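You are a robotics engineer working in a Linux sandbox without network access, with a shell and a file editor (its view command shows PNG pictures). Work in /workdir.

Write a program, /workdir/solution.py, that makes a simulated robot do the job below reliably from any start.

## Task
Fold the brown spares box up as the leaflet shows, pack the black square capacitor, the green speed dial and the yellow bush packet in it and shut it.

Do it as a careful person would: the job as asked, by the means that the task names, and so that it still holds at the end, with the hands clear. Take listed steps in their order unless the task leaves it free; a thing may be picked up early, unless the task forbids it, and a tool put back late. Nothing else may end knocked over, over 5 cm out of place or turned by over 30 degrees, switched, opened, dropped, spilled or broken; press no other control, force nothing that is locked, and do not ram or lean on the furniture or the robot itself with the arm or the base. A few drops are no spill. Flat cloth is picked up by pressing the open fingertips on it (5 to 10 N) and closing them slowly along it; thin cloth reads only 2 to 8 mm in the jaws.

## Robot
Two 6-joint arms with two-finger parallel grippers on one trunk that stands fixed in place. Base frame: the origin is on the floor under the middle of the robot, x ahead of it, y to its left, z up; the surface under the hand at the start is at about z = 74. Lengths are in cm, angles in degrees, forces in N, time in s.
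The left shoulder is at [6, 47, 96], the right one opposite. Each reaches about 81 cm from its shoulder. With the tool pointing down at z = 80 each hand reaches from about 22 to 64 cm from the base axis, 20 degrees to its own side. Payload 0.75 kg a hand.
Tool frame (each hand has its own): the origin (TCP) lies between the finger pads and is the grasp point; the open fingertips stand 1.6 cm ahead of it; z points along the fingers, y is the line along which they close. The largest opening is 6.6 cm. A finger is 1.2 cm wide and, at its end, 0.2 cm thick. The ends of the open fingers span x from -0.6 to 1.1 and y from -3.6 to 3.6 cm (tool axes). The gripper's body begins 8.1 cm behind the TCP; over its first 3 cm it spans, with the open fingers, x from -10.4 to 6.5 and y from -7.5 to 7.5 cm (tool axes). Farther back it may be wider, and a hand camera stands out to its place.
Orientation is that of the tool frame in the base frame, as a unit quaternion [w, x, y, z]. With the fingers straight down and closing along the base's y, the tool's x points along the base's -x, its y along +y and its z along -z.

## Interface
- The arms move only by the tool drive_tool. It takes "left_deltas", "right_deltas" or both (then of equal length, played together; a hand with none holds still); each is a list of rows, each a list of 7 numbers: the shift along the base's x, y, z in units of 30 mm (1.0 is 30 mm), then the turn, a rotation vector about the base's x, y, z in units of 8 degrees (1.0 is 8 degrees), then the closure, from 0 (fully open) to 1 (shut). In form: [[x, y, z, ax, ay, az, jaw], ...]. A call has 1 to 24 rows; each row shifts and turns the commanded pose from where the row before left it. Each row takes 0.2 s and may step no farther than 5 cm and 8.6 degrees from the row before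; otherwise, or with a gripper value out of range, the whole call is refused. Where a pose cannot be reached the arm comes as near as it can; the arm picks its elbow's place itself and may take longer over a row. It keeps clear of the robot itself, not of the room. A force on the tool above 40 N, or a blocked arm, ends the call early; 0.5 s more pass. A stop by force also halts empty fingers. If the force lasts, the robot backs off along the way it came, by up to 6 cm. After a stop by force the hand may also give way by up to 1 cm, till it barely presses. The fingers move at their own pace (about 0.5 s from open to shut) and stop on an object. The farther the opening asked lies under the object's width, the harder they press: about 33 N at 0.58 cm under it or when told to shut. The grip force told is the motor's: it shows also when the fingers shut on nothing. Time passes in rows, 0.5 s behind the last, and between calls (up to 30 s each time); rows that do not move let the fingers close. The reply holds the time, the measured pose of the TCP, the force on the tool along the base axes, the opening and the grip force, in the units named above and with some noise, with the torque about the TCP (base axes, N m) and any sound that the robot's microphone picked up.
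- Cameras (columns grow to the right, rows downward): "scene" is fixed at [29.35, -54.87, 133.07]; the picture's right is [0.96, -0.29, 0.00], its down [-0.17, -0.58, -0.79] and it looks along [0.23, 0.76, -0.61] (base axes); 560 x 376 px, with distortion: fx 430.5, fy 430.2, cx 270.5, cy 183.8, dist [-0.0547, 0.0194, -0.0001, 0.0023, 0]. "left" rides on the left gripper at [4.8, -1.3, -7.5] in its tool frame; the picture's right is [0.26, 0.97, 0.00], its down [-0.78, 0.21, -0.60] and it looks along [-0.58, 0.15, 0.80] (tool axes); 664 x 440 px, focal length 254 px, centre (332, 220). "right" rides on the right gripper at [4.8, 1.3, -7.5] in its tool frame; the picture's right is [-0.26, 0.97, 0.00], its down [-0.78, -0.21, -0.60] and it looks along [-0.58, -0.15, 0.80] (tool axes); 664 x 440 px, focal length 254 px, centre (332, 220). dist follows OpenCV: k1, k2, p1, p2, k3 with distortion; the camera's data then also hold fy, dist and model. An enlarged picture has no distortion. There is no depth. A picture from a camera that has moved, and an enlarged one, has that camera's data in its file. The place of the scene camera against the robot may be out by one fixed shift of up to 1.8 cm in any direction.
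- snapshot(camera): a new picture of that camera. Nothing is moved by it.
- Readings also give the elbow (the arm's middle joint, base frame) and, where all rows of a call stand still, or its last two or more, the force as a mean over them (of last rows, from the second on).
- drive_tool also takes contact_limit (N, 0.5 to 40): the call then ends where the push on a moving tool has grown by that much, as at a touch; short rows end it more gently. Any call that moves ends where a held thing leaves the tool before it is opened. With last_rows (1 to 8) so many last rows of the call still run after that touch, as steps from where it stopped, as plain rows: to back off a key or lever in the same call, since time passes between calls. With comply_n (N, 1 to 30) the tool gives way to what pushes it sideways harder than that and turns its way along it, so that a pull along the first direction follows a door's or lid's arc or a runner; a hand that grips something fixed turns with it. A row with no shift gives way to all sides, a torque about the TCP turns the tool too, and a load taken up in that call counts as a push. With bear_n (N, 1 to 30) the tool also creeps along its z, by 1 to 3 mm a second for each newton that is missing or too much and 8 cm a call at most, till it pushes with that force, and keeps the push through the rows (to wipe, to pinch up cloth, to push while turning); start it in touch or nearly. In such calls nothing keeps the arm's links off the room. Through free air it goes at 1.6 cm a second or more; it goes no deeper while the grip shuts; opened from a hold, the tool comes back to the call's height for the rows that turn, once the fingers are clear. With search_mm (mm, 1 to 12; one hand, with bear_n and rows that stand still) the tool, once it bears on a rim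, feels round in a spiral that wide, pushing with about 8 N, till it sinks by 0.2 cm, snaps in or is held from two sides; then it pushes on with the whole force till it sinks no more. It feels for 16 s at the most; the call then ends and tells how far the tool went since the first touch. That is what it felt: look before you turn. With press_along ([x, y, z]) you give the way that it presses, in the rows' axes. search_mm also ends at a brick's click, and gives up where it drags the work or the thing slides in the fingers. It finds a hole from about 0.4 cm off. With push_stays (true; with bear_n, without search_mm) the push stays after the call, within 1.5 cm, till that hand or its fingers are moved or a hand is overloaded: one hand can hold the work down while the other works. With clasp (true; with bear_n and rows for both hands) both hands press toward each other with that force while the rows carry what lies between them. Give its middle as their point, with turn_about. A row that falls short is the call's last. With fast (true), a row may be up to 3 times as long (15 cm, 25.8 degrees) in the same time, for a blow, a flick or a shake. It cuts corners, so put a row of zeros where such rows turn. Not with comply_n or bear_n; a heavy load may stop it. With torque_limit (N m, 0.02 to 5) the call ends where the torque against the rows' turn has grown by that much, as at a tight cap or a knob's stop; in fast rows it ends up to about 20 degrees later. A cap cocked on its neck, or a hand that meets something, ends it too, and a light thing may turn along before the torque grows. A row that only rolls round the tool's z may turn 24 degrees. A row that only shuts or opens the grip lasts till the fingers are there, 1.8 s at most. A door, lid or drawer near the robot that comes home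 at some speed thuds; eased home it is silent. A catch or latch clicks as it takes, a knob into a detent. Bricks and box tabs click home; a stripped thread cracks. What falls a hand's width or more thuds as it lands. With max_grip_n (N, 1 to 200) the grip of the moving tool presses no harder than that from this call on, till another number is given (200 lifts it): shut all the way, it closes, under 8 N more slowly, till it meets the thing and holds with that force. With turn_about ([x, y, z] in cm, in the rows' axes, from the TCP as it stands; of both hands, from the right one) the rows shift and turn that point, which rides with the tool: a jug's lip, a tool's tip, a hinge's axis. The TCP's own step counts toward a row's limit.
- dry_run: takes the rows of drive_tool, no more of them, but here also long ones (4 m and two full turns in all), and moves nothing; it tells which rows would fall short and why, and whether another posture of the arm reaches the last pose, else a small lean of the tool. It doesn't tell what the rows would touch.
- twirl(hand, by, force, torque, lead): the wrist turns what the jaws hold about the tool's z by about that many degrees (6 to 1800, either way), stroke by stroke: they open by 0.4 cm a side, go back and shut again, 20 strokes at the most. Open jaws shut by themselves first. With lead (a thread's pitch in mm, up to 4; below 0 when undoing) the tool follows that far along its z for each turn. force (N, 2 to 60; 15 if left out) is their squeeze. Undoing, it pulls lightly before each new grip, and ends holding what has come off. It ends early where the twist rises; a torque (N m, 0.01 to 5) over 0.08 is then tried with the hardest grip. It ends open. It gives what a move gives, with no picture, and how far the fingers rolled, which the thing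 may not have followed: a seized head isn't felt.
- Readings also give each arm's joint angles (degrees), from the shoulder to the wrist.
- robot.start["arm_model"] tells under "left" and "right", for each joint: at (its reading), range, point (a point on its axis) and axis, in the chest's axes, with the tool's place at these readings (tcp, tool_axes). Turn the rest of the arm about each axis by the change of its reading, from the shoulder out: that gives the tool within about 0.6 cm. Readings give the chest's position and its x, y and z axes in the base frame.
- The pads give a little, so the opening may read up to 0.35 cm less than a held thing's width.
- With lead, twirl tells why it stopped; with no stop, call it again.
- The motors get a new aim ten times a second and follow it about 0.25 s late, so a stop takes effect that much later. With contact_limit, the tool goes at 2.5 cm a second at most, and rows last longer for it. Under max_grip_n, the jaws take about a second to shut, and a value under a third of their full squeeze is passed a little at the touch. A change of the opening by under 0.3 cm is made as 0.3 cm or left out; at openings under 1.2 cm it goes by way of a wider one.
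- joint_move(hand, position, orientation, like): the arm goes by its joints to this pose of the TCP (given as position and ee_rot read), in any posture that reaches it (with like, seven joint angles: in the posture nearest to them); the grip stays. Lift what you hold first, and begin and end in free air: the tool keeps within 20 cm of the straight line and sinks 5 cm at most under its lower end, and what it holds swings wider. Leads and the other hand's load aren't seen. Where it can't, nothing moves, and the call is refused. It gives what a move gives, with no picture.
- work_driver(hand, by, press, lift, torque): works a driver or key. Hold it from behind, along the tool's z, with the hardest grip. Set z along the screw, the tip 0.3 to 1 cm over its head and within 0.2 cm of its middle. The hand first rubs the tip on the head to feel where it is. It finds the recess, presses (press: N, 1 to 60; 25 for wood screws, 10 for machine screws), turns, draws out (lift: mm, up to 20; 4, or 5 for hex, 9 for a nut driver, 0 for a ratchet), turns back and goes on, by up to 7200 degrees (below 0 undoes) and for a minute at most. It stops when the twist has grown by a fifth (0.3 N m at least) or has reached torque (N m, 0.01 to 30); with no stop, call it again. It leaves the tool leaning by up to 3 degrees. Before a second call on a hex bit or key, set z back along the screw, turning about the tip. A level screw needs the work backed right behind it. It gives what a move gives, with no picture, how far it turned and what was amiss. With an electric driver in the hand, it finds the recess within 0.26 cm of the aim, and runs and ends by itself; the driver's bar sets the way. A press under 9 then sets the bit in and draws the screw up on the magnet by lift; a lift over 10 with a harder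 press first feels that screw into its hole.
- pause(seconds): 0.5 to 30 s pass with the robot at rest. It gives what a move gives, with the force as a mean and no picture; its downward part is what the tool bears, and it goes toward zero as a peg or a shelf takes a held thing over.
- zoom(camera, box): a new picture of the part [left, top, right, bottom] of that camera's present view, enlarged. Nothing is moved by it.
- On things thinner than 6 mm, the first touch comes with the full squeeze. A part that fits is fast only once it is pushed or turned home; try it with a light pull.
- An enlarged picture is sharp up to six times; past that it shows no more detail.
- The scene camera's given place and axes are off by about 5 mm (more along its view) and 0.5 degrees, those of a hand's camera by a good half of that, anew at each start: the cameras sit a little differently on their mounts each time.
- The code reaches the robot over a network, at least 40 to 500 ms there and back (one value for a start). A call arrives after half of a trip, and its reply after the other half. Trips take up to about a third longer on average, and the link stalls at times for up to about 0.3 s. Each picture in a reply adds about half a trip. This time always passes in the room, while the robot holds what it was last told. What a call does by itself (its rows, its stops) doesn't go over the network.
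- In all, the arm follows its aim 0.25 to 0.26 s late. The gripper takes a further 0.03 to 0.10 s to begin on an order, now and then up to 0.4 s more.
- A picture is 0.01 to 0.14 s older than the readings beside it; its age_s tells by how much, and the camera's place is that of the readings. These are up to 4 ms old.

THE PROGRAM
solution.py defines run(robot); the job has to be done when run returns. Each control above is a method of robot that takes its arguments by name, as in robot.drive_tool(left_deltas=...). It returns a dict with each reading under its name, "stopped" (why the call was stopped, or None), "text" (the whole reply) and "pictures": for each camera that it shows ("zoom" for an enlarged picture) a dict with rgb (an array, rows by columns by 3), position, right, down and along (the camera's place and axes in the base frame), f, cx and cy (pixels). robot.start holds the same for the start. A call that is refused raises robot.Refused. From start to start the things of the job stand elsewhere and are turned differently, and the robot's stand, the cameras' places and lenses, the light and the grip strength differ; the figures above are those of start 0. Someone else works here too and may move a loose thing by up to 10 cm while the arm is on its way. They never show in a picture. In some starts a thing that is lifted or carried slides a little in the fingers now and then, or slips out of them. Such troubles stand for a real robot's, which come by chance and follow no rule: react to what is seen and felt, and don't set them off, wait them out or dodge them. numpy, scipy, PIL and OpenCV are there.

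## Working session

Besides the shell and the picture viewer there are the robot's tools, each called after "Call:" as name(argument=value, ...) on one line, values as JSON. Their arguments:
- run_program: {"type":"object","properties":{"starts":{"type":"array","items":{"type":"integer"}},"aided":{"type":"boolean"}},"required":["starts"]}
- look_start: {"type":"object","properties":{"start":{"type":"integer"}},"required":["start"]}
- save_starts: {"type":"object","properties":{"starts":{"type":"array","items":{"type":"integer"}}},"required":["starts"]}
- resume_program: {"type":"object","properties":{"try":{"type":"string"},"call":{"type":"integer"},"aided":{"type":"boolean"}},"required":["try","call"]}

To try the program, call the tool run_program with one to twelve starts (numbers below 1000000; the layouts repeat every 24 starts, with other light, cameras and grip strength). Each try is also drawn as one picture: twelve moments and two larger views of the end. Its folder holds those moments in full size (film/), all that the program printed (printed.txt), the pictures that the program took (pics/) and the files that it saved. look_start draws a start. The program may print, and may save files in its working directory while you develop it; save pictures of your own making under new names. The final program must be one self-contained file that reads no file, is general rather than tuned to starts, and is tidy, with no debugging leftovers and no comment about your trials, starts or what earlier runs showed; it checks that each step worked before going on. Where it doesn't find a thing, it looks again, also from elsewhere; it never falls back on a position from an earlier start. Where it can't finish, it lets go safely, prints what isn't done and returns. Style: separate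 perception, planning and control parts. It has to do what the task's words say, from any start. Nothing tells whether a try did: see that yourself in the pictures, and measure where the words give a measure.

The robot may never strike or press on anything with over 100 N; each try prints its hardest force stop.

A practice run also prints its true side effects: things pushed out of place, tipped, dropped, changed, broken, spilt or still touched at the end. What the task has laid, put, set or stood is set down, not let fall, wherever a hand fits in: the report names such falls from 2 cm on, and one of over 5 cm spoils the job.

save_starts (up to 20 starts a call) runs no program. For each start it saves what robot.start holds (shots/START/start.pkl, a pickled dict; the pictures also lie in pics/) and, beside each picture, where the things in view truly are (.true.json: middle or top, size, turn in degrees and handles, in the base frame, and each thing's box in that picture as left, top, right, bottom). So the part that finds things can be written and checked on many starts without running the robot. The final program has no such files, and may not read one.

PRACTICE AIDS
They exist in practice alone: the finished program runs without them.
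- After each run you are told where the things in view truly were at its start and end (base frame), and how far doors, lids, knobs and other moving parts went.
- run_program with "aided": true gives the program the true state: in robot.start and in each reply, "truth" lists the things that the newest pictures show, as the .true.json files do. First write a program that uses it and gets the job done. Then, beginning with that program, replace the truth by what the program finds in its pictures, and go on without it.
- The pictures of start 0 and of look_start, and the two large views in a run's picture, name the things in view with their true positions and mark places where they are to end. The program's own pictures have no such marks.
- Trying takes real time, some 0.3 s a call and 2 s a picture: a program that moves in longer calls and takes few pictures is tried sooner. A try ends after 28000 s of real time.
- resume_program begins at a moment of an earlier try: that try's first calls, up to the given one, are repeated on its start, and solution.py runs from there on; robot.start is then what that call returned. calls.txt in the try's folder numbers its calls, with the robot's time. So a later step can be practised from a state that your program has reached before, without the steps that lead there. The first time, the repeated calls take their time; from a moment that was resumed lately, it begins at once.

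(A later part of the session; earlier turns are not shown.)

Call:
run_program(starts=[0], aided=true)

```text
start 0: the program ran to its end; ended at 10 s after 12 calls; force stops 0; side effects: none; picture: runs/004_start0/film.png
truly, at the start (base frame, cm): brown spares box middle [37.1, 3.4, 74.1], turned -4.0 degrees; black square capacitor middle [58.6, 20.4, 74.9], turned 47.0 degrees; brown spares box inside top [37.1, 3.6, 74.3], turned -4.0 degrees; green speed dial middle [56.0, 27.1, 74.9], turned 176.0 degrees; yellow bush packet middle [59.9, 11.0, 74.9], turned 162.0 degrees; brown spares box lid flap middle [39.0, 34.3, 74.1], turned to 0.0 degrees (shut 90.0, open 0.0); brown spares box front wall middle [36.4, -7.4, 74.1], turned to -0.0 degrees (shut 90.0, open 0.0); brown spares box wall top middle [36.2, -10.4, 74.1], turned to -0.0 degrees (shut 90.0, open 0.0); brown spares box inner wall middle [36.1, -13.3, 74.1], turned to 0.0 degrees (shut 90.0, open 0.0); long spacer middle [36.8, 56.5, 78.6], turned 90.0 degrees; brown spares box left front ear middle [25.7, -6.6, 74.1], turned to -0.0 degrees (shut 90.0, open 0.0); brown spares box right front ear middle [47.2, -8.0, 74.1], turned to -0.0 degrees (shut 90.0, open 0.0); brown spares box left side middle [26.3, 4.1, 74.1], turned to -0.0 degrees (shut 90.0, open 0.0); brown spares box lid middle [38.4, 24.5, 74.1], turned to 0.0 degrees (shut 90.0, open 0.0); brown spares box right lid wing middle [48.1, 24.3, 74.1], turned to 0.0 degrees (shut 90.0, open 0.0); brown spares box right side middle [47.9, 2.8, 74.1], turned to -0.0 degrees (shut 90.0, open 0.0)
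truly, at the end (base frame, cm): brown spares box middle [37.1, 3.4, 74.1], turned -4.0 degrees; black square capacitor middle [58.6, 20.4, 74.9], turned 47.0 degrees; brown spares box inside top [37.1, 3.6, 74.3], turned -4.0 degrees; green speed dial middle [56.0, 27.1, 74.9], turned 176.0 degrees; yellow bush packet middle [59.9, 11.0, 74.9], turned 162.0 degrees; brown spares box back wall middle [37.8, 14.2, 74.1], turned to -0.0 degrees (shut 90.0, open 0.0); small folded blue t-shirt middle [40.0, -32.0, 77.1], turned -89.0 degrees; brown spares box left side middle [26.3, 4.1, 74.1], turned to -0.0 degrees (shut 90.0, open 0.0); brown spares box right side middle [47.9, 2.8, 74.1], turned to -0.0 degrees (shut 90.0, open 0.0); brown spares box front wall middle [36.4, -7.4, 74.1], turned to -0.0 degrees (shut 90.0, open 0.0); brown spares box left back ear middle [27.0, 14.8, 74.1], turned to 0.0 degrees (shut 90.0, open 0.0); brown spares box right back ear middle [48.5, 13.5, 74.1], turned to 0.0 degrees (shut 90.0, open 0.0); small folded grey t-shirt middle [40.3, -31.5, 75.0], turned -91.0 degrees; brown spares box wall top middle [36.2, -10.4, 74.1], turned to -0.0 degrees (shut 90.0, open 0.0); brown spares box left front ear middle [25.7, -6.6, 74.1], turned to -0.0 degrees (shut 90.0, open 0.0); brown spares box inner wall middle [36.1, -13.3, 74.1], turned to 0.0 degrees (shut 90.0, open 0.0)
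truly, parts that move: brown spares box lid flap turns from 90 (shut) to 0 (open) degrees: 0 at the start, 0 to 0 on the way, 0 at the end; brown spares box front wall turns from 90 (shut) to 0 (open) degrees: -0 at the start, -0 to -0 on the way, -0 at the end; brown spares box wall top turns from 90 (shut) to 0 (open) degrees: -0 at the start, -0 to -0 on the way, -0 at the end; brown spares box inner wall turns from 90 (shut) to 0 (open) degrees: 0 at the start, 0 to 0 on the way, 0 at the end; brown spares box left front ear turns from 90 (shut) to 0 (open) degrees: -0 at the start, -0 to -0 on the way, -0 at the end; brown spares box right front ear turns from 90 (shut) to 0 (open) degrees: -0 at the start, -0 to -0 on the way, -0 at the end; brown spares box left side turns from 90 (shut) to 0 (open) degrees: -0 at the start, -0 to -0 on the way, -0 at the end; brown spares box lid turns from 90 (shut) to 0 (open) degrees: 0 at the start, 0 to 0 on the way, 0 at the end
, ('x inner wall', 0.0), ('box lid flap', 0.0), ('ght back ear', 0.0), ('box wall top', -0.0)]
every row is in reach
left t 7.1 cmd [ 36.   5. 100.] err [ 0.67 -0.36 -0.29] [-2.4 -2.9  1.6] F [-6.7, 4.1, -5.5] w 6.59
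dict_keys(['stopped', 'text', 'taken', 'truth', 'pictures']) [('n spares box', None), ('re capacitor', None), ('s box inside', None), ('n speed dial', None), (' bush packet', None), ('ox back wall', -0.0), ('ox left side', -0.0), ('blue t-shirt', None), ('x right side', -0.0), ('eft back ear', 0.0), ('x front wall', -0.0), ('ght back ear', 0.0), ('grey t-shirt', None), ('box wall top', -0.0), ('ft front ear', -0.0), ('x inner wall', 0.0)]
every row is in reach
left t 8.4 cmd [36. -3. 95.] err [0.93 7.02 4.14] [-3.3 -3.2  2.1] F [-4.5, 2.4, -6.1] w 6.59
dict_keys(['stopped', 'text', 'taken', 'truth', 'pictures']) [('n spares box', None), ('re capacitor', None), ('s box inside', None), ('n speed dial', None), (' bush packet', None), ('blue t-shirt', None), ('ox back wall', -0.0), ('ox left side', -0.0), ('x right side', -0.0), ('x front wall', -0.0), ('grey t-shirt', None), ('eft back ear', 0.0), ('ght back ear', 0.0), ('box wall top', -0.0), ('x inner wall', 0.0), ('ft front ear', -0.0)]
time: 10.3
left_position: [36.82, 4.09, 98.83]
left_ee_rot: [-0.194, -0.011, 0.981, -0.028]
left_wrist_force: [-1.8, -1.7, -4.6]
left_mean force: [-0.54, -1.63, -4.4]
left_torque: [-1.98, -1.33, 0.89]
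left_width: 6.59
left_grasp_force: 0.0
left_joint angles: [47.4, 57.2, 0.0, 13.2, 21.9, 120.7, 58.0]
left_elbow: [25.3, 26.11, 107.19]
right_position: [27.96, -24.98, 100.28]
right_ee_rot: [-0.006, -0.002, 1.0, -0.005]
right_wrist_force: [0.4, 1.0, -0.1]
right_mean force: [0.98, 1.21, -0.44]
right_torque: [0.0, -0.09, 0.0]
right_width: 6.59
right_grasp_force: 0.0
right_joint angles: [45.0, -7.3, 0.0, 109.4, 0.1, 78.9, 44.8]
right_elbow: [7.51, -45.51, 126.49]
chest position: [-0.01, 0.01, 96.0]
chest axes: [[1.0, 0.0, 0.0], [0.0, 1.0, 0.0], [0.0, 0.0, 1.0]] dict_keys(['stopped', 'text', 'time', 'left_position', 'left_ee_rot', 'left_wrist_force', 'left_mean force', 'left_torque', 'left_width', 'left_grasp_force', 'left_joint angles', 'left_elbow', 'right_position', 'right_ee_rot', 'right_wrist_force', 'right_mean force', 'right_torque', 'right_width', 'right_grasp_force', 'right_joint angles', 'right_elbow', 'chest position', 'chest axes', 'truth', 'pictures']) 0.7236154079437256
taken dict_keys(['stopped', 'text', 'taken', 'truth', 'pictures']) 0.6649918556213379
```

```bash
cd /workdir; d=$(ls -d runs/* | tail -1); cat $d/printed.txt | cut -c1-700; ls $d/pics; cat $d/calls.txt
```

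```text
/workdir/runs/004_start0 True 2
right t 2.6 cmd [ 28. -25. 100.] err [-0.03  0.07  0.24] [ 0.2  0.2 -0. ] F [2.5, 1.9, 0.0] w 6.59
time: 2.6
left_position: [43.26, 38.36, 100.88]
left_ee_rot: [-0.007, 0.0, 1.0, 0.002]
left_wrist_force: [0.4, 0.7, -0.2]
left_torque: [0.01, -0.02, 0.02]
left_width: 6.59
left_grasp_force: 0.0
left_joint angles: [13.1, 5.6, 0.0, 92.8, 0.0, 82.4, 13.0]
left_elbow: [14.6, 44.99, 125.31]
right_position: [27.97, -24.93, 100.24]
right_ee_rot: [-0.006, -0.002, 1.0, -0.005]
right_wrist_force: [2.5, 1.9, 0.0]
right_torque: [0.04, -0.01, -0.01]
right_width: 6.59
right_grasp_force: 0.0
right_joint angles: [45.1, -7.2, 0.0, 109.3, 0.1, 78.8, 44.8]
right_elbow: [7.51, -45.51, 126.49]
right joints allow a turn about the tool's z of: [130.0, -220.0]
chest position: [-0.01, 0.01, 96.0]
chest axes: [[1.0, 0.0, 0.0], [0.0, 1.0, 0.0], [0.0, 0.0, 1.0]]
dict_keys(['stopped', 'text', 'time', 'left_position', 'left_ee_rot', 'left_wrist_force', 'left_torque', 'left_width', 'left_grasp_force', 'left_joint angles', 'left_elbow', 'right_position', 'right_ee_rot', 'right_wrist_force', 'right_torque', 'right_width', 'right_grasp_force', 'right_joint angles', 'right_elbow', "right joints allow a turn about the tool's z of", 'chest position', 'chest axes', 'truth', 'pictures']) dict_keys([])
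every row is in reach
left t 5.0 cmd [ 36.  20. 100.] err [-0.13  0.13  0.02] [ 0.5 -0.5 -0.2] F [-4.8, 3.5, -1.3] w 6.59
dict_keys(['stopped', 'text', 'taken', 'truth', 'pictures']) [('n spares box', None), ('re capacitor', None), ('s box inside', None), ('n speed dial', None), (' bush packet', None), ('blue t-shirt', None), ('ares box lid', 0.0), ('ox back wall', -0.0), ('eft lid wing', 0.0), ('grey t-shirt', None), ('eft back ear', 0.0), ('ght lid wing', 0.0), ('x inner wall', 0.0), ('box lid flap', 0.0), ('ght back ear', 0.0), ('box wall top', -0.0)]
every row is in reach
left t 7.1 cmd [ 36.   5. 100.] err [ 0.67 -0.36 -0.29] [-2.4 -2.9  1.6] F [-6.7, 4.1, -5.5] w 6.59
dict_keys(['stopped', 'text', 'taken', 'truth', 'pictures']) [('n spares box', None), ('re capacitor', None), ('s box inside', None), ('n speed dial', None), (' bush packet', None), ('ox back wall', -0.0), ('ox left side', -0.0), ('blue t-shirt', None), ('x right side', -0.0), ('eft back ear', 0.0), ('x front wall', -0.0), ('ght back ear', 0.0), ('grey t-shirt', None), ('box wall top', -0.0), ('ft front ear', -0.0), ('x inner wall', 0.0)]
every row is in reach
left t 8.4 cmd [36. -3. 95.] err [0.93 7.02 4.14] [-3.3 -3.2  2.1] F [-4.5, 2.4, -6.1] w 6.59
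dict_keys(['stopped', 'text', 'taken', 'truth', 'pictures']) [('n spares box', None), ('re capacitor', None), ('s box inside', None), ('n speed dial', None), (' bush packet', None), ('blue t-shirt', None), ('ox back wall', -0.0), ('ox left side', -0.0), ('x right side', -0.0), ('x front wall', -0.0), ('grey t-shirt', None), ('eft back ear', 0.0), ('ght back ear', 0.0), ('box wall top', -0.0), ('x inner wall', 0.0), ('ft front ear', -0.0)]
time: 10.3
left_position: [36.82, 4.09, 98.83]
left_ee_rot: [-0.194, -0.011, 0.981, -0.028]
left_wrist_force: [-1.8, -1.7, -4.6]
left_mean force: [-0.54, -1.63, -4.4]
left_torque: [-1.98, -1.33, 0.89]
left_width: 6.59
left_grasp_force: 0.0
left_joint angles: [47.4, 57.2, 0.0, 13.2, 21.9, 120.7, 58.0]
left_elbow: [25.3, 26.11, 107.19]
right_position: [27.96, -24.98, 100.28]
right_ee_rot: [-0.006, -0.002, 1.0, -0.005]
right_wrist_force: [0.4, 1.0, -0.1]
right_mean force: [0.98, 1.21, -0.44]
right_torque: [0.0, -0.09, 0.0]
right_width: 6.59
right_grasp_force: 0.0
right_joint angles: [45.0, -7.3, 0.0, 109.4, 0.1, 78.9, 44.8]
right_elbow: [7.51, -45.51, 126.49]
chest position: [-0.01, 0.01, 96.0]
chest axes: [[1.0, 0.0, 0.0], [0.0, 1.0, 0.0], [0.0, 0.0, 1.0]] dict_keys(['stopped', 'text', 'time', 'left_position', 'left_ee_rot', 'left_wrist_force', 'left_mean force', 'left_torque', 'left_width', 'left_grasp_force', 'left_joint angles', 'left_elbow', 'right_position', 'right_ee_rot', 'right_wrist_force', 'right_mean force', 'right_torque', 'right_width', 'right_grasp_force', 'right_joint angles', 'right_elbow', 'chest position', 'chest axes', 'truth', 'pictures']) 0.7236154079437256
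taken dict_keys(['stopped', 'text', 'taken', 'truth', 'pictures']) 0.6649918556213379
000_left.json
000_left.png
000_right.json
000_right.png
000_scene.json
000_scene.png
004_left.json
004_left.png
008_left.json
008_left.png
011_left.json
011_left.png
014_scene.json
014_scene.png
1 2.6 s drive_tool
2 2.7 s dry_run
3 5.0 s drive_tool
4 5.1 s snapshot
5 5.3 s dry_run
6 7.1 s drive_tool
7 7.2 s snapshot
8 7.4 s dry_run
9 8.4 s drive_tool
10 8.6 s snapshot
11 10.3 s pause
12 10.4 s snapshot
```

```bash
cd /workdir; cat > dev/mont.py <<'E'
import sys
from PIL import Image, ImageDraw
def mont(files,cols,out='/workdir/dev/m.png',w=None,crop=None):
    ims=[Image.open(f).convert('RGB') for f in files]
    if crop: ims=[i.crop(crop) for i in ims]
    w=w or ims[0].size[0]; h=int(ims[0].size[1]*w/ims[0].size[0])
    o=Image.new('RGB',(w*cols,h*((len(ims)+cols-1)//cols)))
    for k,i in enumerate(ims):
        i=i.resize((w,h),Image.LANCZOS); ImageDraw.Draw(i).text((3,3),files[k].split('/')[-1][:-4],fill=(255,255,0)); o.paste(i,((k%cols)*w,(k//cols)*h))
    o.save(out)
if __name__=='__main__':
    mont(sys.argv[3:],int(sys.argv[1]),w=int(sys.argv[2]))
E
python3 dev/mont.py 2 664 runs/004_start0/pics/{004_left,008_left,011_left,014_scene}.png
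```

```text
(no output)
```

View /workdir/dev/m.png

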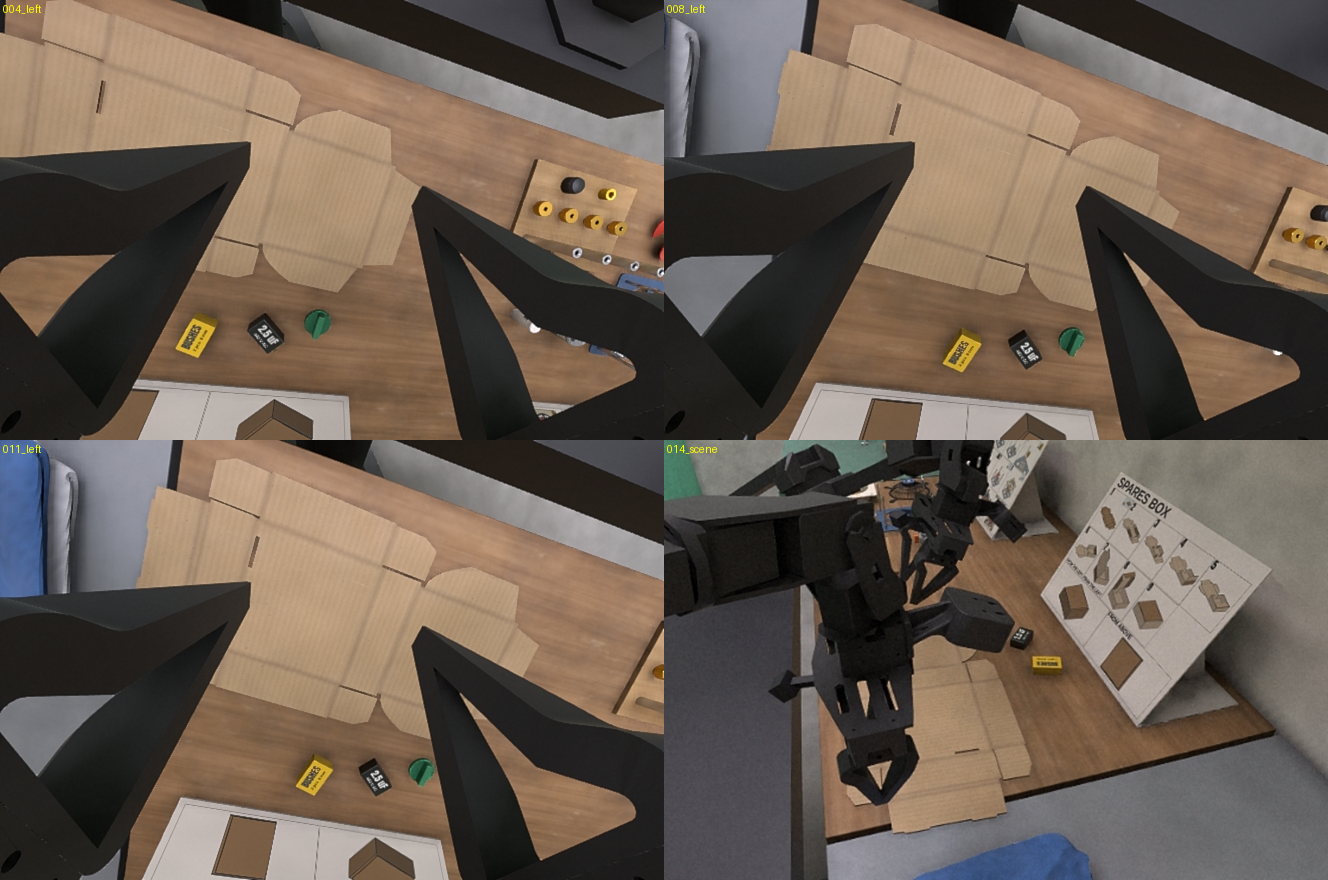

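```bash
cd /workdir; cat > dev/vis0.py <<'E'
import numpy as np, cv2, pickle, json
def proj(cam,P):
    P=np.asarray(P,float)-np.asarray(cam['position'])
    z=P@np.asarray(cam['along']); x=P@np.asarray(cam['right'])/z; y=P@np.asarray(cam['down'])/z
    if 'dist' in cam:
        k1,k2,p1,p2,k3=cam['dist']; r2=x*x+y*y; g=1+k1*r2+k2*r2*r2+k3*r2**3
        x,y=x*g+2*p1*x*y+p2*(r2+2*x*x),y*g+p1*(r2+2*y*y)+2*p2*x*y
    return np.stack([cam['cx']+cam['f']*x,cam['cy']+cam.get('fy',cam['f'])*y],-1)
def load(path):
    c=json.load(open(path+'.json')); c['rgb']=cv2.imread(path+'.png')[...,::-1].copy(); return c
def rect(cam,x0,x1,y0,y1,s,z=74):
    X,Y=np.meshgrid(np.arange(x1,x0,-1/s),np.arange(y1,y0,-1/s),indexing='ij')
    uv=proj(cam,np.stack([X,Y,np.full_like(X,z)],-1)).astype(np.float32)
    return cv2.remap(cam['rgb'],uv[...,0],uv[...,1],cv2.INTER_CUBIC)
E
cat > dev/t.py <<'E'
from vis0 import *
ims=[]
for s in (0,3,6,9,12,19):
    c=load(f'/workdir/shots/{s}/pics/000_scene'); im=rect(c,5,90,-35,65,5).copy()
    for x in range(10,90,10):
        cv2.line(im,(0,(90-x)*5),(500,(90-x)*5),(0,255,255),1); cv2.putText(im,str(x),(0,(90-x)*5),0,0.4,(255,255,0))
    for y in range(-30,65,10):
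        cv2.line(im,((65-y)*5,0),((65-y)*5,425),(0,255,255),1); cv2.putText(im,str(y),((65-y)*5,10),0,0.4,(255,255,0))
    ims.append(im)
cv2.imwrite('m.png',np.vstack([np.hstack(ims[:3]),np.hstack(ims[3:])])[...,::-1])
E
cd dev; python3 t.py
```

```text
(no output)
```

View /workdir/dev/m.png

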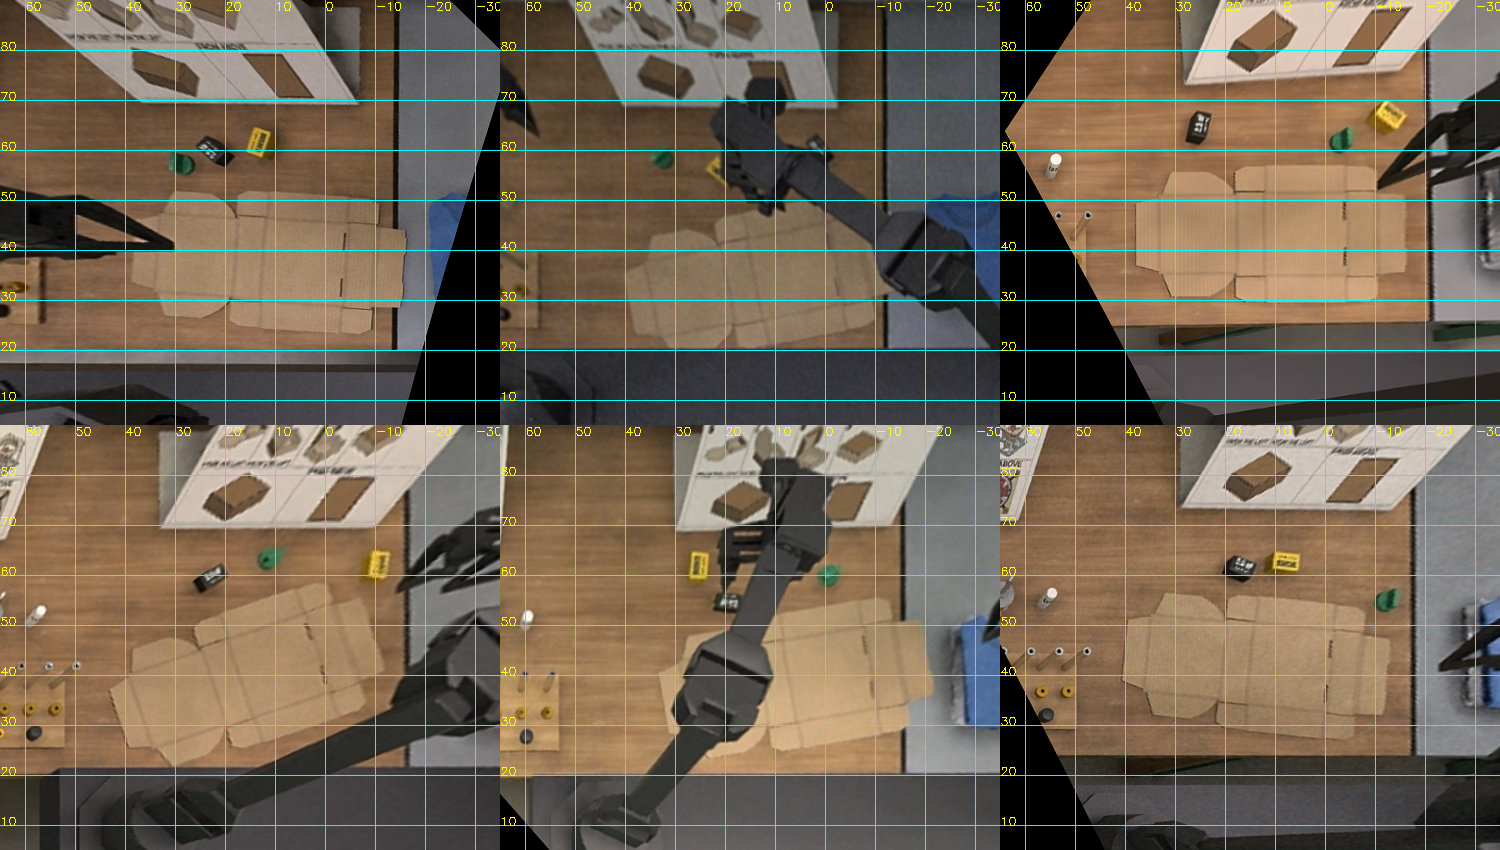

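```bash
cd /workdir
cat > dev/lib0.py <<'E'
import numpy as np, pickle, sys, os, time
from scipy.spatial.transform import Rotation as Rot
np.set_printoptions(precision=2,suppress=True,linewidth=200)
_log=None
def log(*a):
    global _log
    if _log is None: _log=open('log.txt','w')
    print(*a,file=_log,flush=True)
def q2R(q): return Rot.from_quat([q[1],q[2],q[3],q[0]]).as_matrix()
def unit(v): v=np.asarray(v,float); return v/np.linalg.norm(v)
def frame(z,y):
    z=unit(z); y=np.asarray(y,float); y=unit(y-z*(y@z)); return np.column_stack([np.cross(y,z),y,z])
def rot(ax,deg): return Rot.from_rotvec(unit(ax)*np.radians(deg)).as_matrix()
SH={'left side':'LS','right side':'RS','left front ear':'LFE','right front ear':'RFE','left back ear':'LBE','right back ear':'RBE','front wall':'FW','wall top':'WT','inner wall':'IW','back wall':'BW','lid':'LID','lid flap':'FL','left lid wing':'LW','right lid wing':'RW'}
def tstr(r):
    o=[]
    for t in r.get('truth',[]):
        n=t['name']
        if n=='brown spares box': o.insert(0,f"box{t['centre']} y{t['yaw']} t{t['tilt']}")
        elif n[17:] in SH and abs(t['now'])>0.5: o.append(f"{SH[n[17:]]}={t['now']:.0f}")
    return ' '.join(o)
def boxframe(r):
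    T={t['name']:t for t in r['truth']}
    b=T['brown spares box']; o=np.array(b['centre']); o[2]=74
    return o,rot([0,0,1],b['yaw'])
class Bot:
    def __init__(s,robot):
        s.r=robot; s.last=robot.start; s.n=0
        s.cmd={h:(np.array(s.last[h+'_position']),q2R(s.last[h+'_ee_rot'])) for h in('left','right')}
        s.jaw={h:max(0,1-s.last[h+'_width']/6.6) for h in('left','right')}
    def pose(s,h): return np.array(s.last[h+'_position']),q2R(s.last[h+'_ee_rot'])
    def rows(s,h,p,R,jaw,step=2.5,astep=7,tip=(0,0,0)):
        p0,R0=s.cmd[h]; tip=np.array(tip,float)
        if R is None: R=R0
        a=p0+R0@tip
        if p is None: p=a
        d=np.asarray(p)-a; rv=Rot.from_matrix(R@R0.T).as_rotvec()
        n=int(max(1,np.ceil(np.linalg.norm(d)/step),np.ceil(np.degrees(np.linalg.norm(rv))/astep)))
        if jaw is not None: s.jaw[h]=jaw
        rows=[]; q=p0
        for i in range(1,n+1):
            Ri=Rot.from_rotvec(rv*i/n).as_matrix()@R0; qi=a+d*i/n-Ri@tip
            rows.append(list(map(float,[*((qi-q)/3),*(np.degrees(rv)/n/8),s.jaw[h]]))); q=qi
        s.cmd[h]=(q,R)
        return rows
    def go(s,h,p=None,R=None,jaw=None,step=2.5,astep=7,tip=(0,0,0),**kw):
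        rows=s.rows(h,p,R,jaw,step,astep,tip)
        for i in range(0,len(rows),24):
            s.last=s.r.drive_tool(**{h+'_deltas':rows[i:i+24]},**kw)
            if s.last['stopped']: log('STOP',s.last['stopped']); break
        s.show(h,tip)
        return s.last
    def show(s,h,tip=(0,0,0)):
        pm,Rm=s.pose(h); pc,Rc=s.cmd[h]; tip=np.array(tip,float)
        log(h[0],'t',s.last['time'],'tip',pm+Rm@tip,'err',(pm+Rm@tip-pc-Rc@tip),np.degrees(Rot.from_matrix(Rm@Rc.T).as_rotvec()).round(1),'F',s.last[h+'_wrist_force'],'w',s.last[h+'_width'],'|',tstr(s.last), s.last.get('sound',''))
    def snap(s,c):
        r=s.r.snapshot(camera=c); log('  snap',c,tstr(r)); return r
E
cat > dev/e2.py <<'E'
import sys; sys.path.insert(0,'/workdir/dev')
from lib0 import *
def run(robot):
    b=Bot(robot); o,B=boxframe(robot.start); W=lambda *p:o+B@np.array(p,float)
    T=(0,0,1.6)
    Rr=frame([0.15,0.45,-1],[-1,0.5,0]); Rr=frame([0.15,0.45,-1],[-.5,1,0])
    b.go('right',W(2,-3,4),Rr,1,tip=T)
    for z in (2,1,0.5,0,-0.5,-1): b.go('right',W(2,-3,z),tip=T)
    # left: spatula at the lid flap's end; lower finger is +y or -y
    d=B@np.array([0,-1,0.]); a=np.radians(35)
    z=d*np.sin(a)+np.array([0,0,-np.cos(a)])
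    R=frame(z,-d); F=(0,3.35,1.6)
    b.go('left',W(0,35,4),R,0,tip=F)
    b.snap('left'); b.snap('scene')
    for z in (2,1,0.5,0,-0.5): b.go('left',W(0,35,z),tip=F)
    b.snap('left')
    for y in (34,33.5,33,32.5): b.go('left',W(0,y,-0.5),tip=F)
    b.snap('left')
    for y,z in ((32.5,0),(32.5,0.5),(32.4,1),(32,2),(31,3),(30,3)): b.go('left',W(0,y,z),tip=F); b.snap('left')
    b.go('left',W(0,36,6),tip=F); b.snap('left')
E
cp dev/e2.py solution.py
```

```text
(no output)
```

Call:
run_program(starts=[0], aided=true)

```text
start 0: the program ran to its end; ended at 26 s after 35 calls; force stops 0; side effects: parcel is still touched; picture: runs/005_start0/film.png
truly, at the start (base frame, cm): brown spares box middle [37.1, 3.4, 74.1], turned -4.0 degrees; black square capacitor middle [58.6, 20.4, 74.9], turned 47.0 degrees; brown spares box inside top [37.1, 3.6, 74.3], turned -4.0 degrees; green speed dial middle [56.0, 27.1, 74.9], turned 176.0 degrees; yellow bush packet middle [59.9, 11.0, 74.9], turned 162.0 degrees; brown spares box lid flap middle [39.0, 34.3, 74.1], turned to 0.0 degrees (shut 90.0, open 0.0); brown spares box front wall middle [36.4, -7.4, 74.1], turned to -0.0 degrees (shut 90.0, open 0.0); brown spares box wall top middle [36.2, -10.4, 74.1], turned to -0.0 degrees (shut 90.0, open 0.0); brown spares box inner wall middle [36.1, -13.3, 74.1], turned to 0.0 degrees (shut 90.0, open 0.0); long spacer middle [36.8, 56.5, 78.6], turned 90.0 degrees; brown spares box left front ear middle [25.7, -6.6, 74.1], turned to -0.0 degrees (shut 90.0, open 0.0); brown spares box right front ear middle [47.2, -8.0, 74.1], turned to -0.0 degrees (shut 90.0, open 0.0); brown spares box left side middle [26.3, 4.1, 74.1], turned to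 -0.0 degrees (shut 90.0, open 0.0); brown spares box lid middle [38.4, 24.5, 74.1], turned to 0.0 degrees (shut 90.0, open 0.0); brown spares box right lid wing middle [48.1, 24.3, 74.1], turned to 0.0 degrees (shut 90.0, open 0.0); brown spares box right side middle [47.9, 2.8, 74.1], turned to -0.0 degrees (shut 90.0, open 0.0)
truly, at the end (base frame, cm): brown spares box middle [37.5, 4.0, 74.1], turned -4.0 degrees; black square capacitor middle [58.6, 20.4, 74.9], turned 47.0 degrees; brown spares box inside top [37.5, 4.2, 74.3], turned -4.0 degrees; green speed dial middle [56.0, 27.1, 74.9], turned 176.0 degrees; yellow bush packet middle [59.9, 11.0, 74.9], turned 162.0 degrees; brown spares box front wall middle [36.8, -6.8, 74.2], turned to 0.0 degrees (shut 90.0, open 0.0); brown spares box lid flap middle [39.5, 34.9, 74.2], turned to -0.0 degrees (shut 90.0, open 0.0); brown spares box wall top middle [36.6, -9.8, 74.2], turned to -0.0 degrees (shut 90.0, open 0.0); brown spares box right side middle [48.3, 3.3, 74.2], turned to 0.0 degrees (shut 90.0, open 0.0); brown spares box right front ear middle [47.6, -7.4, 74.2], turned to 0.0 degrees (shut 90.0, open 0.0); brown spares box left side middle [26.7, 4.7, 74.2], turned to 0.0 degrees (shut 90.0, open 0.0); brown spares box inner wall middle [36.4, -12.7, 74.2], turned to -0.0 degrees (shut 90.0, open 0.0); brown spares box left front ear middle [26.0, -6.0, 74.2], turned to 0.0 degrees (shut 90.0, open 0.0); brown spares box back wall middle [38.2, 14.8, 74.1], turned to 0.0 degrees (shut 90.0, open 0.0); brown spares box lid middle [38.8, 25.1, 74.2], turned to 0.0 degrees (shut 90.0, open 0.0); brown spares box left lid wing middle [29.1, 26.0, 74.2], turned to 0.0 degrees (shut 90.0, open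 0.0)
truly, parts that move: brown spares box lid flap turns from 90 (shut) to 0 (open) degrees: 0 at the start, -0.1 to 0 on the way, -0 at the end; brown spares box front wall turns from 90 (shut) to 0 (open) degrees: -0 at the start, -0 to -0 on the way, 0 at the end; brown spares box wall top turns from 90 (shut) to 0 (open) degrees: -0 at the start, -0 to -0 on the way, -0 at the end; brown spares box inner wall turns from 90 (shut) to 0 (open) degrees: 0 at the start, 0 to 0 on the way, -0 at the end; brown spares box left front ear turns from 90 (shut) to 0 (open) degrees: -0 at the start, -0 to -0 on the way, 0 at the end; brown spares box right front ear turns from 90 (shut) to 0 (open) degrees: -0 at the start, -0 to -0 on the way, 0 at the end; brown spares box left side turns from 90 (shut) to 0 (open) degrees: -0 at the start, -0 to -0 on the way, 0 at the end; brown spares box lid turns from 90 (shut) to 0 (open) degrees: 0 at the start, 0 to 0 on the way, 0 at the end
```

```bash
cd /workdir; d=$(ls -d runs/* | tail -1); cat $d/log.txt; ls $d/pics | grep png | tr '\n' ' '
```

```text
r t 2.6 tip [38.65  0.1  78.69] err [-0.24 -0.17  0.69] [0.4 0.3 0.2] F [0.3, -0.2, 1.2] w 0.0 | box[37.1, 3.4, 74.1] y-4.0 t0 
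r t 3.4 tip [38.6   0.06 76.68] err [-0.29 -0.2   0.68] [0.5 0.4 0.1] F [0.8, 1.1, 1.5] w 0.0 | box[37.1, 3.4, 74.1] y-4.0 t0 
r t 4.2 tip [38.59  0.05 75.61] err [-0.3  -0.21  0.61] [0.5 0.4 0.1] F [-0.6, 0.4, 1.0] w 0.0 | box[37.1, 3.4, 74.1] y-4.0 t0 
r t 5.0 tip [38.5  -0.05 75.01] err [-0.38 -0.32  0.51] [0.3 0.6 0.1] F [-0.9, -0.6, 1.7] w 0.0 | box[37.1, 3.4, 74.1] y-4.0 t0 
r t 5.9 tip [38.58  0.04 74.9 ] err [-0.31 -0.23  0.9 ] [0.6 0.4 0. ] F [-2.2, -2.6, 6.4] w 0.0 | box[37.2, 3.5, 74.2] y-3.0 t0 
r t 6.7 tip [38.64  0.16 74.84] err [-0.24 -0.1   1.34] [ 1.   0.2 -0.1] F [-5.5, -6.1, 13.7] w 0.0 | box[37.2, 3.7, 74.1] y-3.0 t0 
r t 7.5 tip [38.86  0.36 74.83] err [-0.03  0.09  1.83] [ 1.5 -0.1 -0.1] F [-5.6, -8.0, 18.6] w 0.0 | box[37.4, 3.9, 74.1] y-3.0 t0 
l t 9.9 tip [39.54 38.28 78.55] err [ 0.   -0.04  0.55] [-0.1 -0.6  0.2] F [0.6, 0.8, 1.4] w 6.59 | box[37.4, 3.9, 74.1] y-3.0 t0 
  snap left box[37.4, 3.9, 74.1] y-3.0 t0
  snap scene box[37.4, 3.9, 74.1] y-3.0 t0
l t 11.2 tip [39.34 38.23 76.47] err [-0.2  -0.08  0.47] [-0.2 -0.1  0.3] F [-0.7, 0.3, 1.8] w 6.59 | box[37.4, 3.9, 74.1] y-3.0 t0 
l t 12.0 tip [39.27 38.22 75.48] err [-0.27 -0.09  0.48] [-0.2  0.   0.3] F [-1.6, 0.2, 1.9] w 6.59 | box[37.4, 3.9, 74.1] y-3.0 t0 
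l t 12.8 tip [39.23 38.23 74.97] err [-0.31 -0.08  0.47] [-0.2  0.1  0.2] F [-1.1, -0.3, 2.2] w 6.59 | box[37.4, 3.9, 74.1] y-3.0 t0 
l t 13.7 tip [39.24 38.23 74.45] err [-0.3  -0.08  0.45] [-0.2  0.1  0.2] F [-1.2, -0.6, 1.2] w 6.59 | box[37.4, 3.9, 74.1] y-3.0 t0 
l t 14.5 tip [39.18 38.23 73.98] err [-0.36 -0.08  0.48] [-0.2  0.1  0.2] F [-1.0, 0.4, 1.8] w 6.59 | box[37.4, 4.0, 74.1] y-3.0 t0 
  snap left box[37.4, 4.0, 74.1] y-3.0 t0
l t 15.5 tip [39.36 37.6  73.92] err [-0.11  0.29  0.42] [-0.2 -0.2  0.6] F [-0.5, 2.4, 1.6] w 6.59 | box[37.4, 4.0, 74.1] y-3.0 t0 
l t 16.3 tip [39.41 37.57 73.89] err [-0.03  0.75  0.39] [-0.2  0.   1.5] F [-1.2, 4.6, 5.2] w 6.59 | box[37.5, 4.0, 74.1] y-4.0 t0 
l t 17.1 tip [39.48 37.51 73.88] err [0.07 1.19 0.38] [-0.   0.2  2.3] F [-2.9, 7.8, 10.0] w 6.59 | box[37.5, 4.0, 74.1] y-4.0 t0 
l t 17.9 tip [39.5  37.51 73.86] err [0.14 1.68 0.36] [-0.   0.5  3. ] F [-3.9, 11.4, 13.4] w 6.59 | box[37.5, 4.0, 74.1] y-4.0 t0 
  snap left box[37.5, 4.0, 74.1] y-4.0 t0
l t 19.0 tip [39.51 37.53 73.89] err [ 0.14  1.71 -0.11] [0.2 0.6 3.1] F [1.5, 9.1, 2.2] w 6.59 | box[37.5, 4.0, 74.1] y-4.0 t0 
  snap left box[37.5, 4.0, 74.1] y-4.0 t0
l t 20.0 tip [39.05 35.84 74.2 ] err [-0.32  0.02 -0.3 ] [0.1 0.5 0.3] F [3.2, 1.0, -2.9] w 6.59 | box[37.5, 4.0, 74.1] y-4.0 t0 
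  snap left box[37.5, 4.0, 74.1] y-4.0 t0
l t 21.0 tip [39.07 35.78 74.71] err [-0.29  0.06 -0.29] [-0.   0.6  0.6] F [2.8, 0.1, -2.7] w 6.59 | box[37.5, 4.0, 74.1] y-4.0 t0 
  snap left box[37.5, 4.0, 74.1] y-4.0 t0
l t 22.0 tip [39.11 35.45 75.75] err [-0.23  0.13 -0.25] [0.1 0.5 0.7] F [2.4, 0.5, -2.6] w 6.59 | box[37.5, 4.0, 74.1] y-4.0 t0 
  snap left box[37.5, 4.0, 74.1] y-4.0 t0
l t 23.0 tip [39.06 34.45 76.73] err [-0.21  0.12 -0.27] [0.1 0.5 0.7] F [3.2, -0.6, -3.1] w 6.59 | box[37.5, 4.0, 74.1] y-4.0 t0 
  snap left box[37.5, 4.0, 74.1] y-4.0 t0
l t 24.0 tip [38.75 33.31 76.74] err [-0.44 -0.02 -0.26] [-0.   0.7  0.2] F [2.4, -0.2, -1.6] w 6.59 | box[37.5, 4.0, 74.1] y-4.0 t0 
  snap left box[37.5, 4.0, 74.1] y-4.0 t0
l t 25.4 tip [38.9  39.19 79.56] err [-0.71 -0.12 -0.44] [-0.2  1.4  0.7] F [0.5, 0.3, -2.4] w 6.59 | box[37.5, 4.0, 74.1] y-4.0 t0 
  snap left box[37.5, 4.0, 74.1] y-4.0 t0
000_left.png 000_right.png 000_scene.png 010_left.png 012_scene.png 018_left.png 024_left.png 026_left.png 028_left.png 031_left.png 033_left.png 035_left.png 037_left.png 039_left.png 
```

```bash
cd /workdir; d=runs/005_start0; python3 dev/mont.py 2 664 $d/pics/{018_left,024_left,028_left}.png $d/film/07*.png
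```

```text
(no output)
```

View /workdir/dev/m.png

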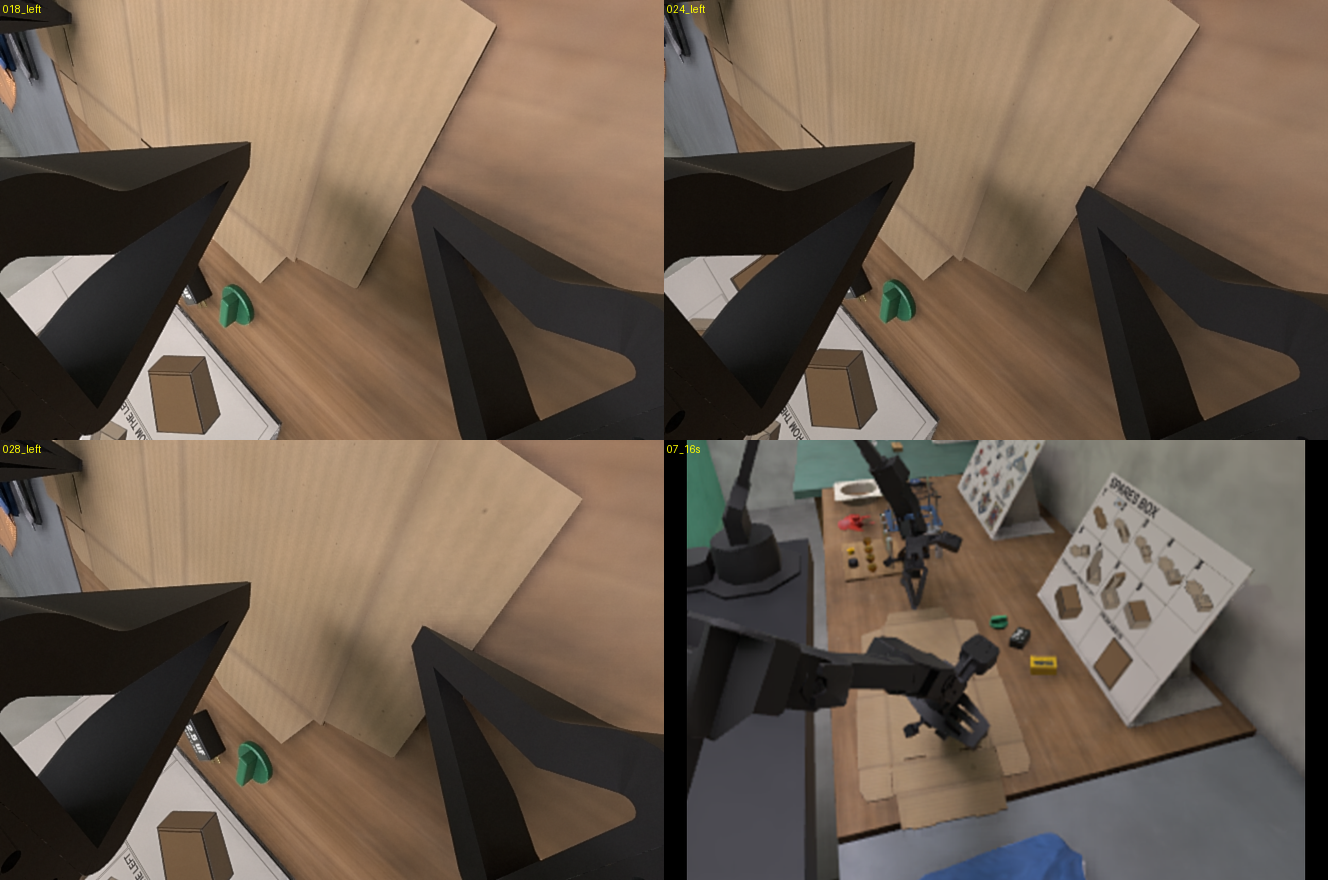

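```bash
cd /workdir; cat > dev/e2.py <<'E'
import sys; sys.path.insert(0,'/workdir/dev')
from lib0 import *
def run(robot):
    b=Bot(robot); o,B=boxframe(robot.start); W=lambda *p:o+B@np.array(p,float)
    T=(0,0,1.6)
    Rr=frame([0.15,0.45,-1],[-.5,1,0])
    b.go('right',W(2,-3,4),Rr,1,tip=T)
    for z in (1,-0.7): b.go('right',W(2,-3,z),tip=T)
    d=B@np.array([0,-1,0.]); a=np.radians(50)
    z=d*np.sin(a)+np.array([0,0,-np.cos(a)])
    R=frame(z,-d); F=(0,3.35,1.6)
    b.go('left',W(0,35.5,4),R,0,tip=F)
    b.snap('left'); b.snap('scene')
    for z in (1,0,-0.5,-0.8,-1.1,-1.4): b.go('left',W(0,35.5,z),tip=F)
    b.snap('left')
    for y in (35,34.5,34,33.5,33,32.5): b.go('left',W(0,y,-1.1),tip=F)
    b.snap('left')
    for y,z in ((32.5,-.7),(32.5,-.3),(32.5,0),(32.5,0.5),(32.4,1),(32,2),(31,3),(30,3)): b.go('left',W(0,y,z),tip=F)
    b.snap('left')
    b.go('left',W(0,36,6),tip=F); b.snap('left')
E
cp dev/e2.py solution.py
```

```text
(no output)
```

Call:
run_program(starts=[0], aided=true)

```text
start 0: the program ran to its end; ended at 26 s after 31 calls; force stops 0; side effects: parcel is still touched; picture: runs/006_start0/film.png
truly, at the start (base frame, cm): brown spares box middle [37.1, 3.4, 74.1], turned -4.0 degrees; black square capacitor middle [58.6, 20.4, 74.9], turned 47.0 degrees; brown spares box inside top [37.1, 3.6, 74.3], turned -4.0 degrees; green speed dial middle [56.0, 27.1, 74.9], turned 176.0 degrees; yellow bush packet middle [59.9, 11.0, 74.9], turned 162.0 degrees; brown spares box lid flap middle [39.0, 34.3, 74.1], turned to 0.0 degrees (shut 90.0, open 0.0); brown spares box front wall middle [36.4, -7.4, 74.1], turned to -0.0 degrees (shut 90.0, open 0.0); brown spares box wall top middle [36.2, -10.4, 74.1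], turned to -0.0 degrees (shut 90.0, open 0.0); brown spares box inner wall middle [36.1, -13.3, 74.1], turned to 0.0 degrees (shut 90.0, open 0.0); long spacer middle [36.8, 56.5, 78.6], turned 90.0 degrees; brown spares box left front ear middle [25.7, -6.6, 74.1], turned to -0.0 degrees (shut 90.0, open 0.0); brown spares box right front ear middle [47.2, -8.0, 74.1], turned to -0.0 degrees (shut 90.0, open 0.0); brown spares box left side middle [26.3, 4.1, 74.1], turned to -0.0 degrees (shut 90.0, open 0.0); brown spares box lid middle [38.4, 24.5, 74.1], turned to 0.0 degrees (shut 90.0, open 0.0); brown spares box right lid wing middle [48.1, 24.3, 74.1], turned to 0.0 degrees (shut 90.0, open 0.0); brown spares box right side middle [47.9, 2.8, 74.1], turned to -0.0 degrees (shut 90.0, open 0.0)
truly, at the end (base frame, cm): brown spares box middle [37.5, 3.3, 74.1], turned -4.0 degrees; black square capacitor middle [58.6, 20.4, 74.9], turned 47.0 degrees; brown spares box inside top [37.5, 3.5, 74.3], turned -4.0 degrees; green speed dial middle [56.0, 27.1, 74.9], turned 176.0 degrees; yellow bush packet middle [59.9, 11.0, 74.9], turned 162.0 degrees; brown spares box front wall middle [36.8, -7.5, 74.2], turned to 0.0 degrees (shut 90.0, open 0.0); brown spares box lid flap middle [39.4, 34.1, 74.7], turned to 14.1 degrees (shut 90.0, open 0.0); brown spares box right side middle [48.2, 2.6, 74.2], turned to 0.0 degrees (shut 90.0, open 0.0); brown spares box wall top middle [36.6, -10.5, 74.2], turned to -0.0 degrees (shut 90.0, open 0.0); brown spares box right front ear middle [47.6, -8.1, 74.2], turned to 0.0 degrees (shut 90.0, open 0.0); brown spares box left side middle [26.7, 4.0, 74.2], turned to 0.0 degrees (shut 90.0, open 0.0); brown spares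 box inner wall middle [36.4, -13.4, 74.2], turned to -0.0 degrees (shut 90.0, open 0.0); brown spares box left front ear middle [26.0, -6.8, 74.2], turned to 0.0 degrees (shut 90.0, open 0.0); brown spares box back wall middle [38.1, 14.1, 74.1], turned to 0.0 degrees (shut 90.0, open 0.0); brown spares box lid middle [38.8, 24.4, 74.2], turned to -0.0 degrees (shut 90.0, open 0.0); brown spares box right back ear middle [48.9, 13.3, 74.2], turned to 0.0 degrees (shut 90.0, open 0.0)
truly, parts that move: brown spares box lid flap turns from 90 (shut) to 0 (open) degrees: 0 at the start, 0 to 14.1 on the way, 14.1 at the end; brown spares box front wall turns from 90 (shut) to 0 (open) degrees: -0 at the start, -0 to -0 on the way, 0 at the end; brown spares box wall top turns from 90 (shut) to 0 (open) degrees: -0 at the start, -0 to -0 on the way, -0 at the end; brown spares box inner wall turns from 90 (shut) to 0 (open) degrees: 0 at the start, 0 to 0 on the way, -0 at the end; brown spares box left front ear turns from 90 (shut) to 0 (open) degrees: -0 at the start, -0 to -0 on the way, 0 at the end; brown spares box right front ear turns from 90 (shut) to 0 (open) degrees: -0 at the start, -0 to -0 on the way, 0 at the end; brown spares box left side turns from 90 (shut) to 0 (open) degrees: -0 at the start, -0 to -0 on the way, 0 at the end; brown spares box lid turns from 90 (shut) to 0 (open) degrees: 0 at the start, 0 to 6.3 on the way, -0 at the end
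```

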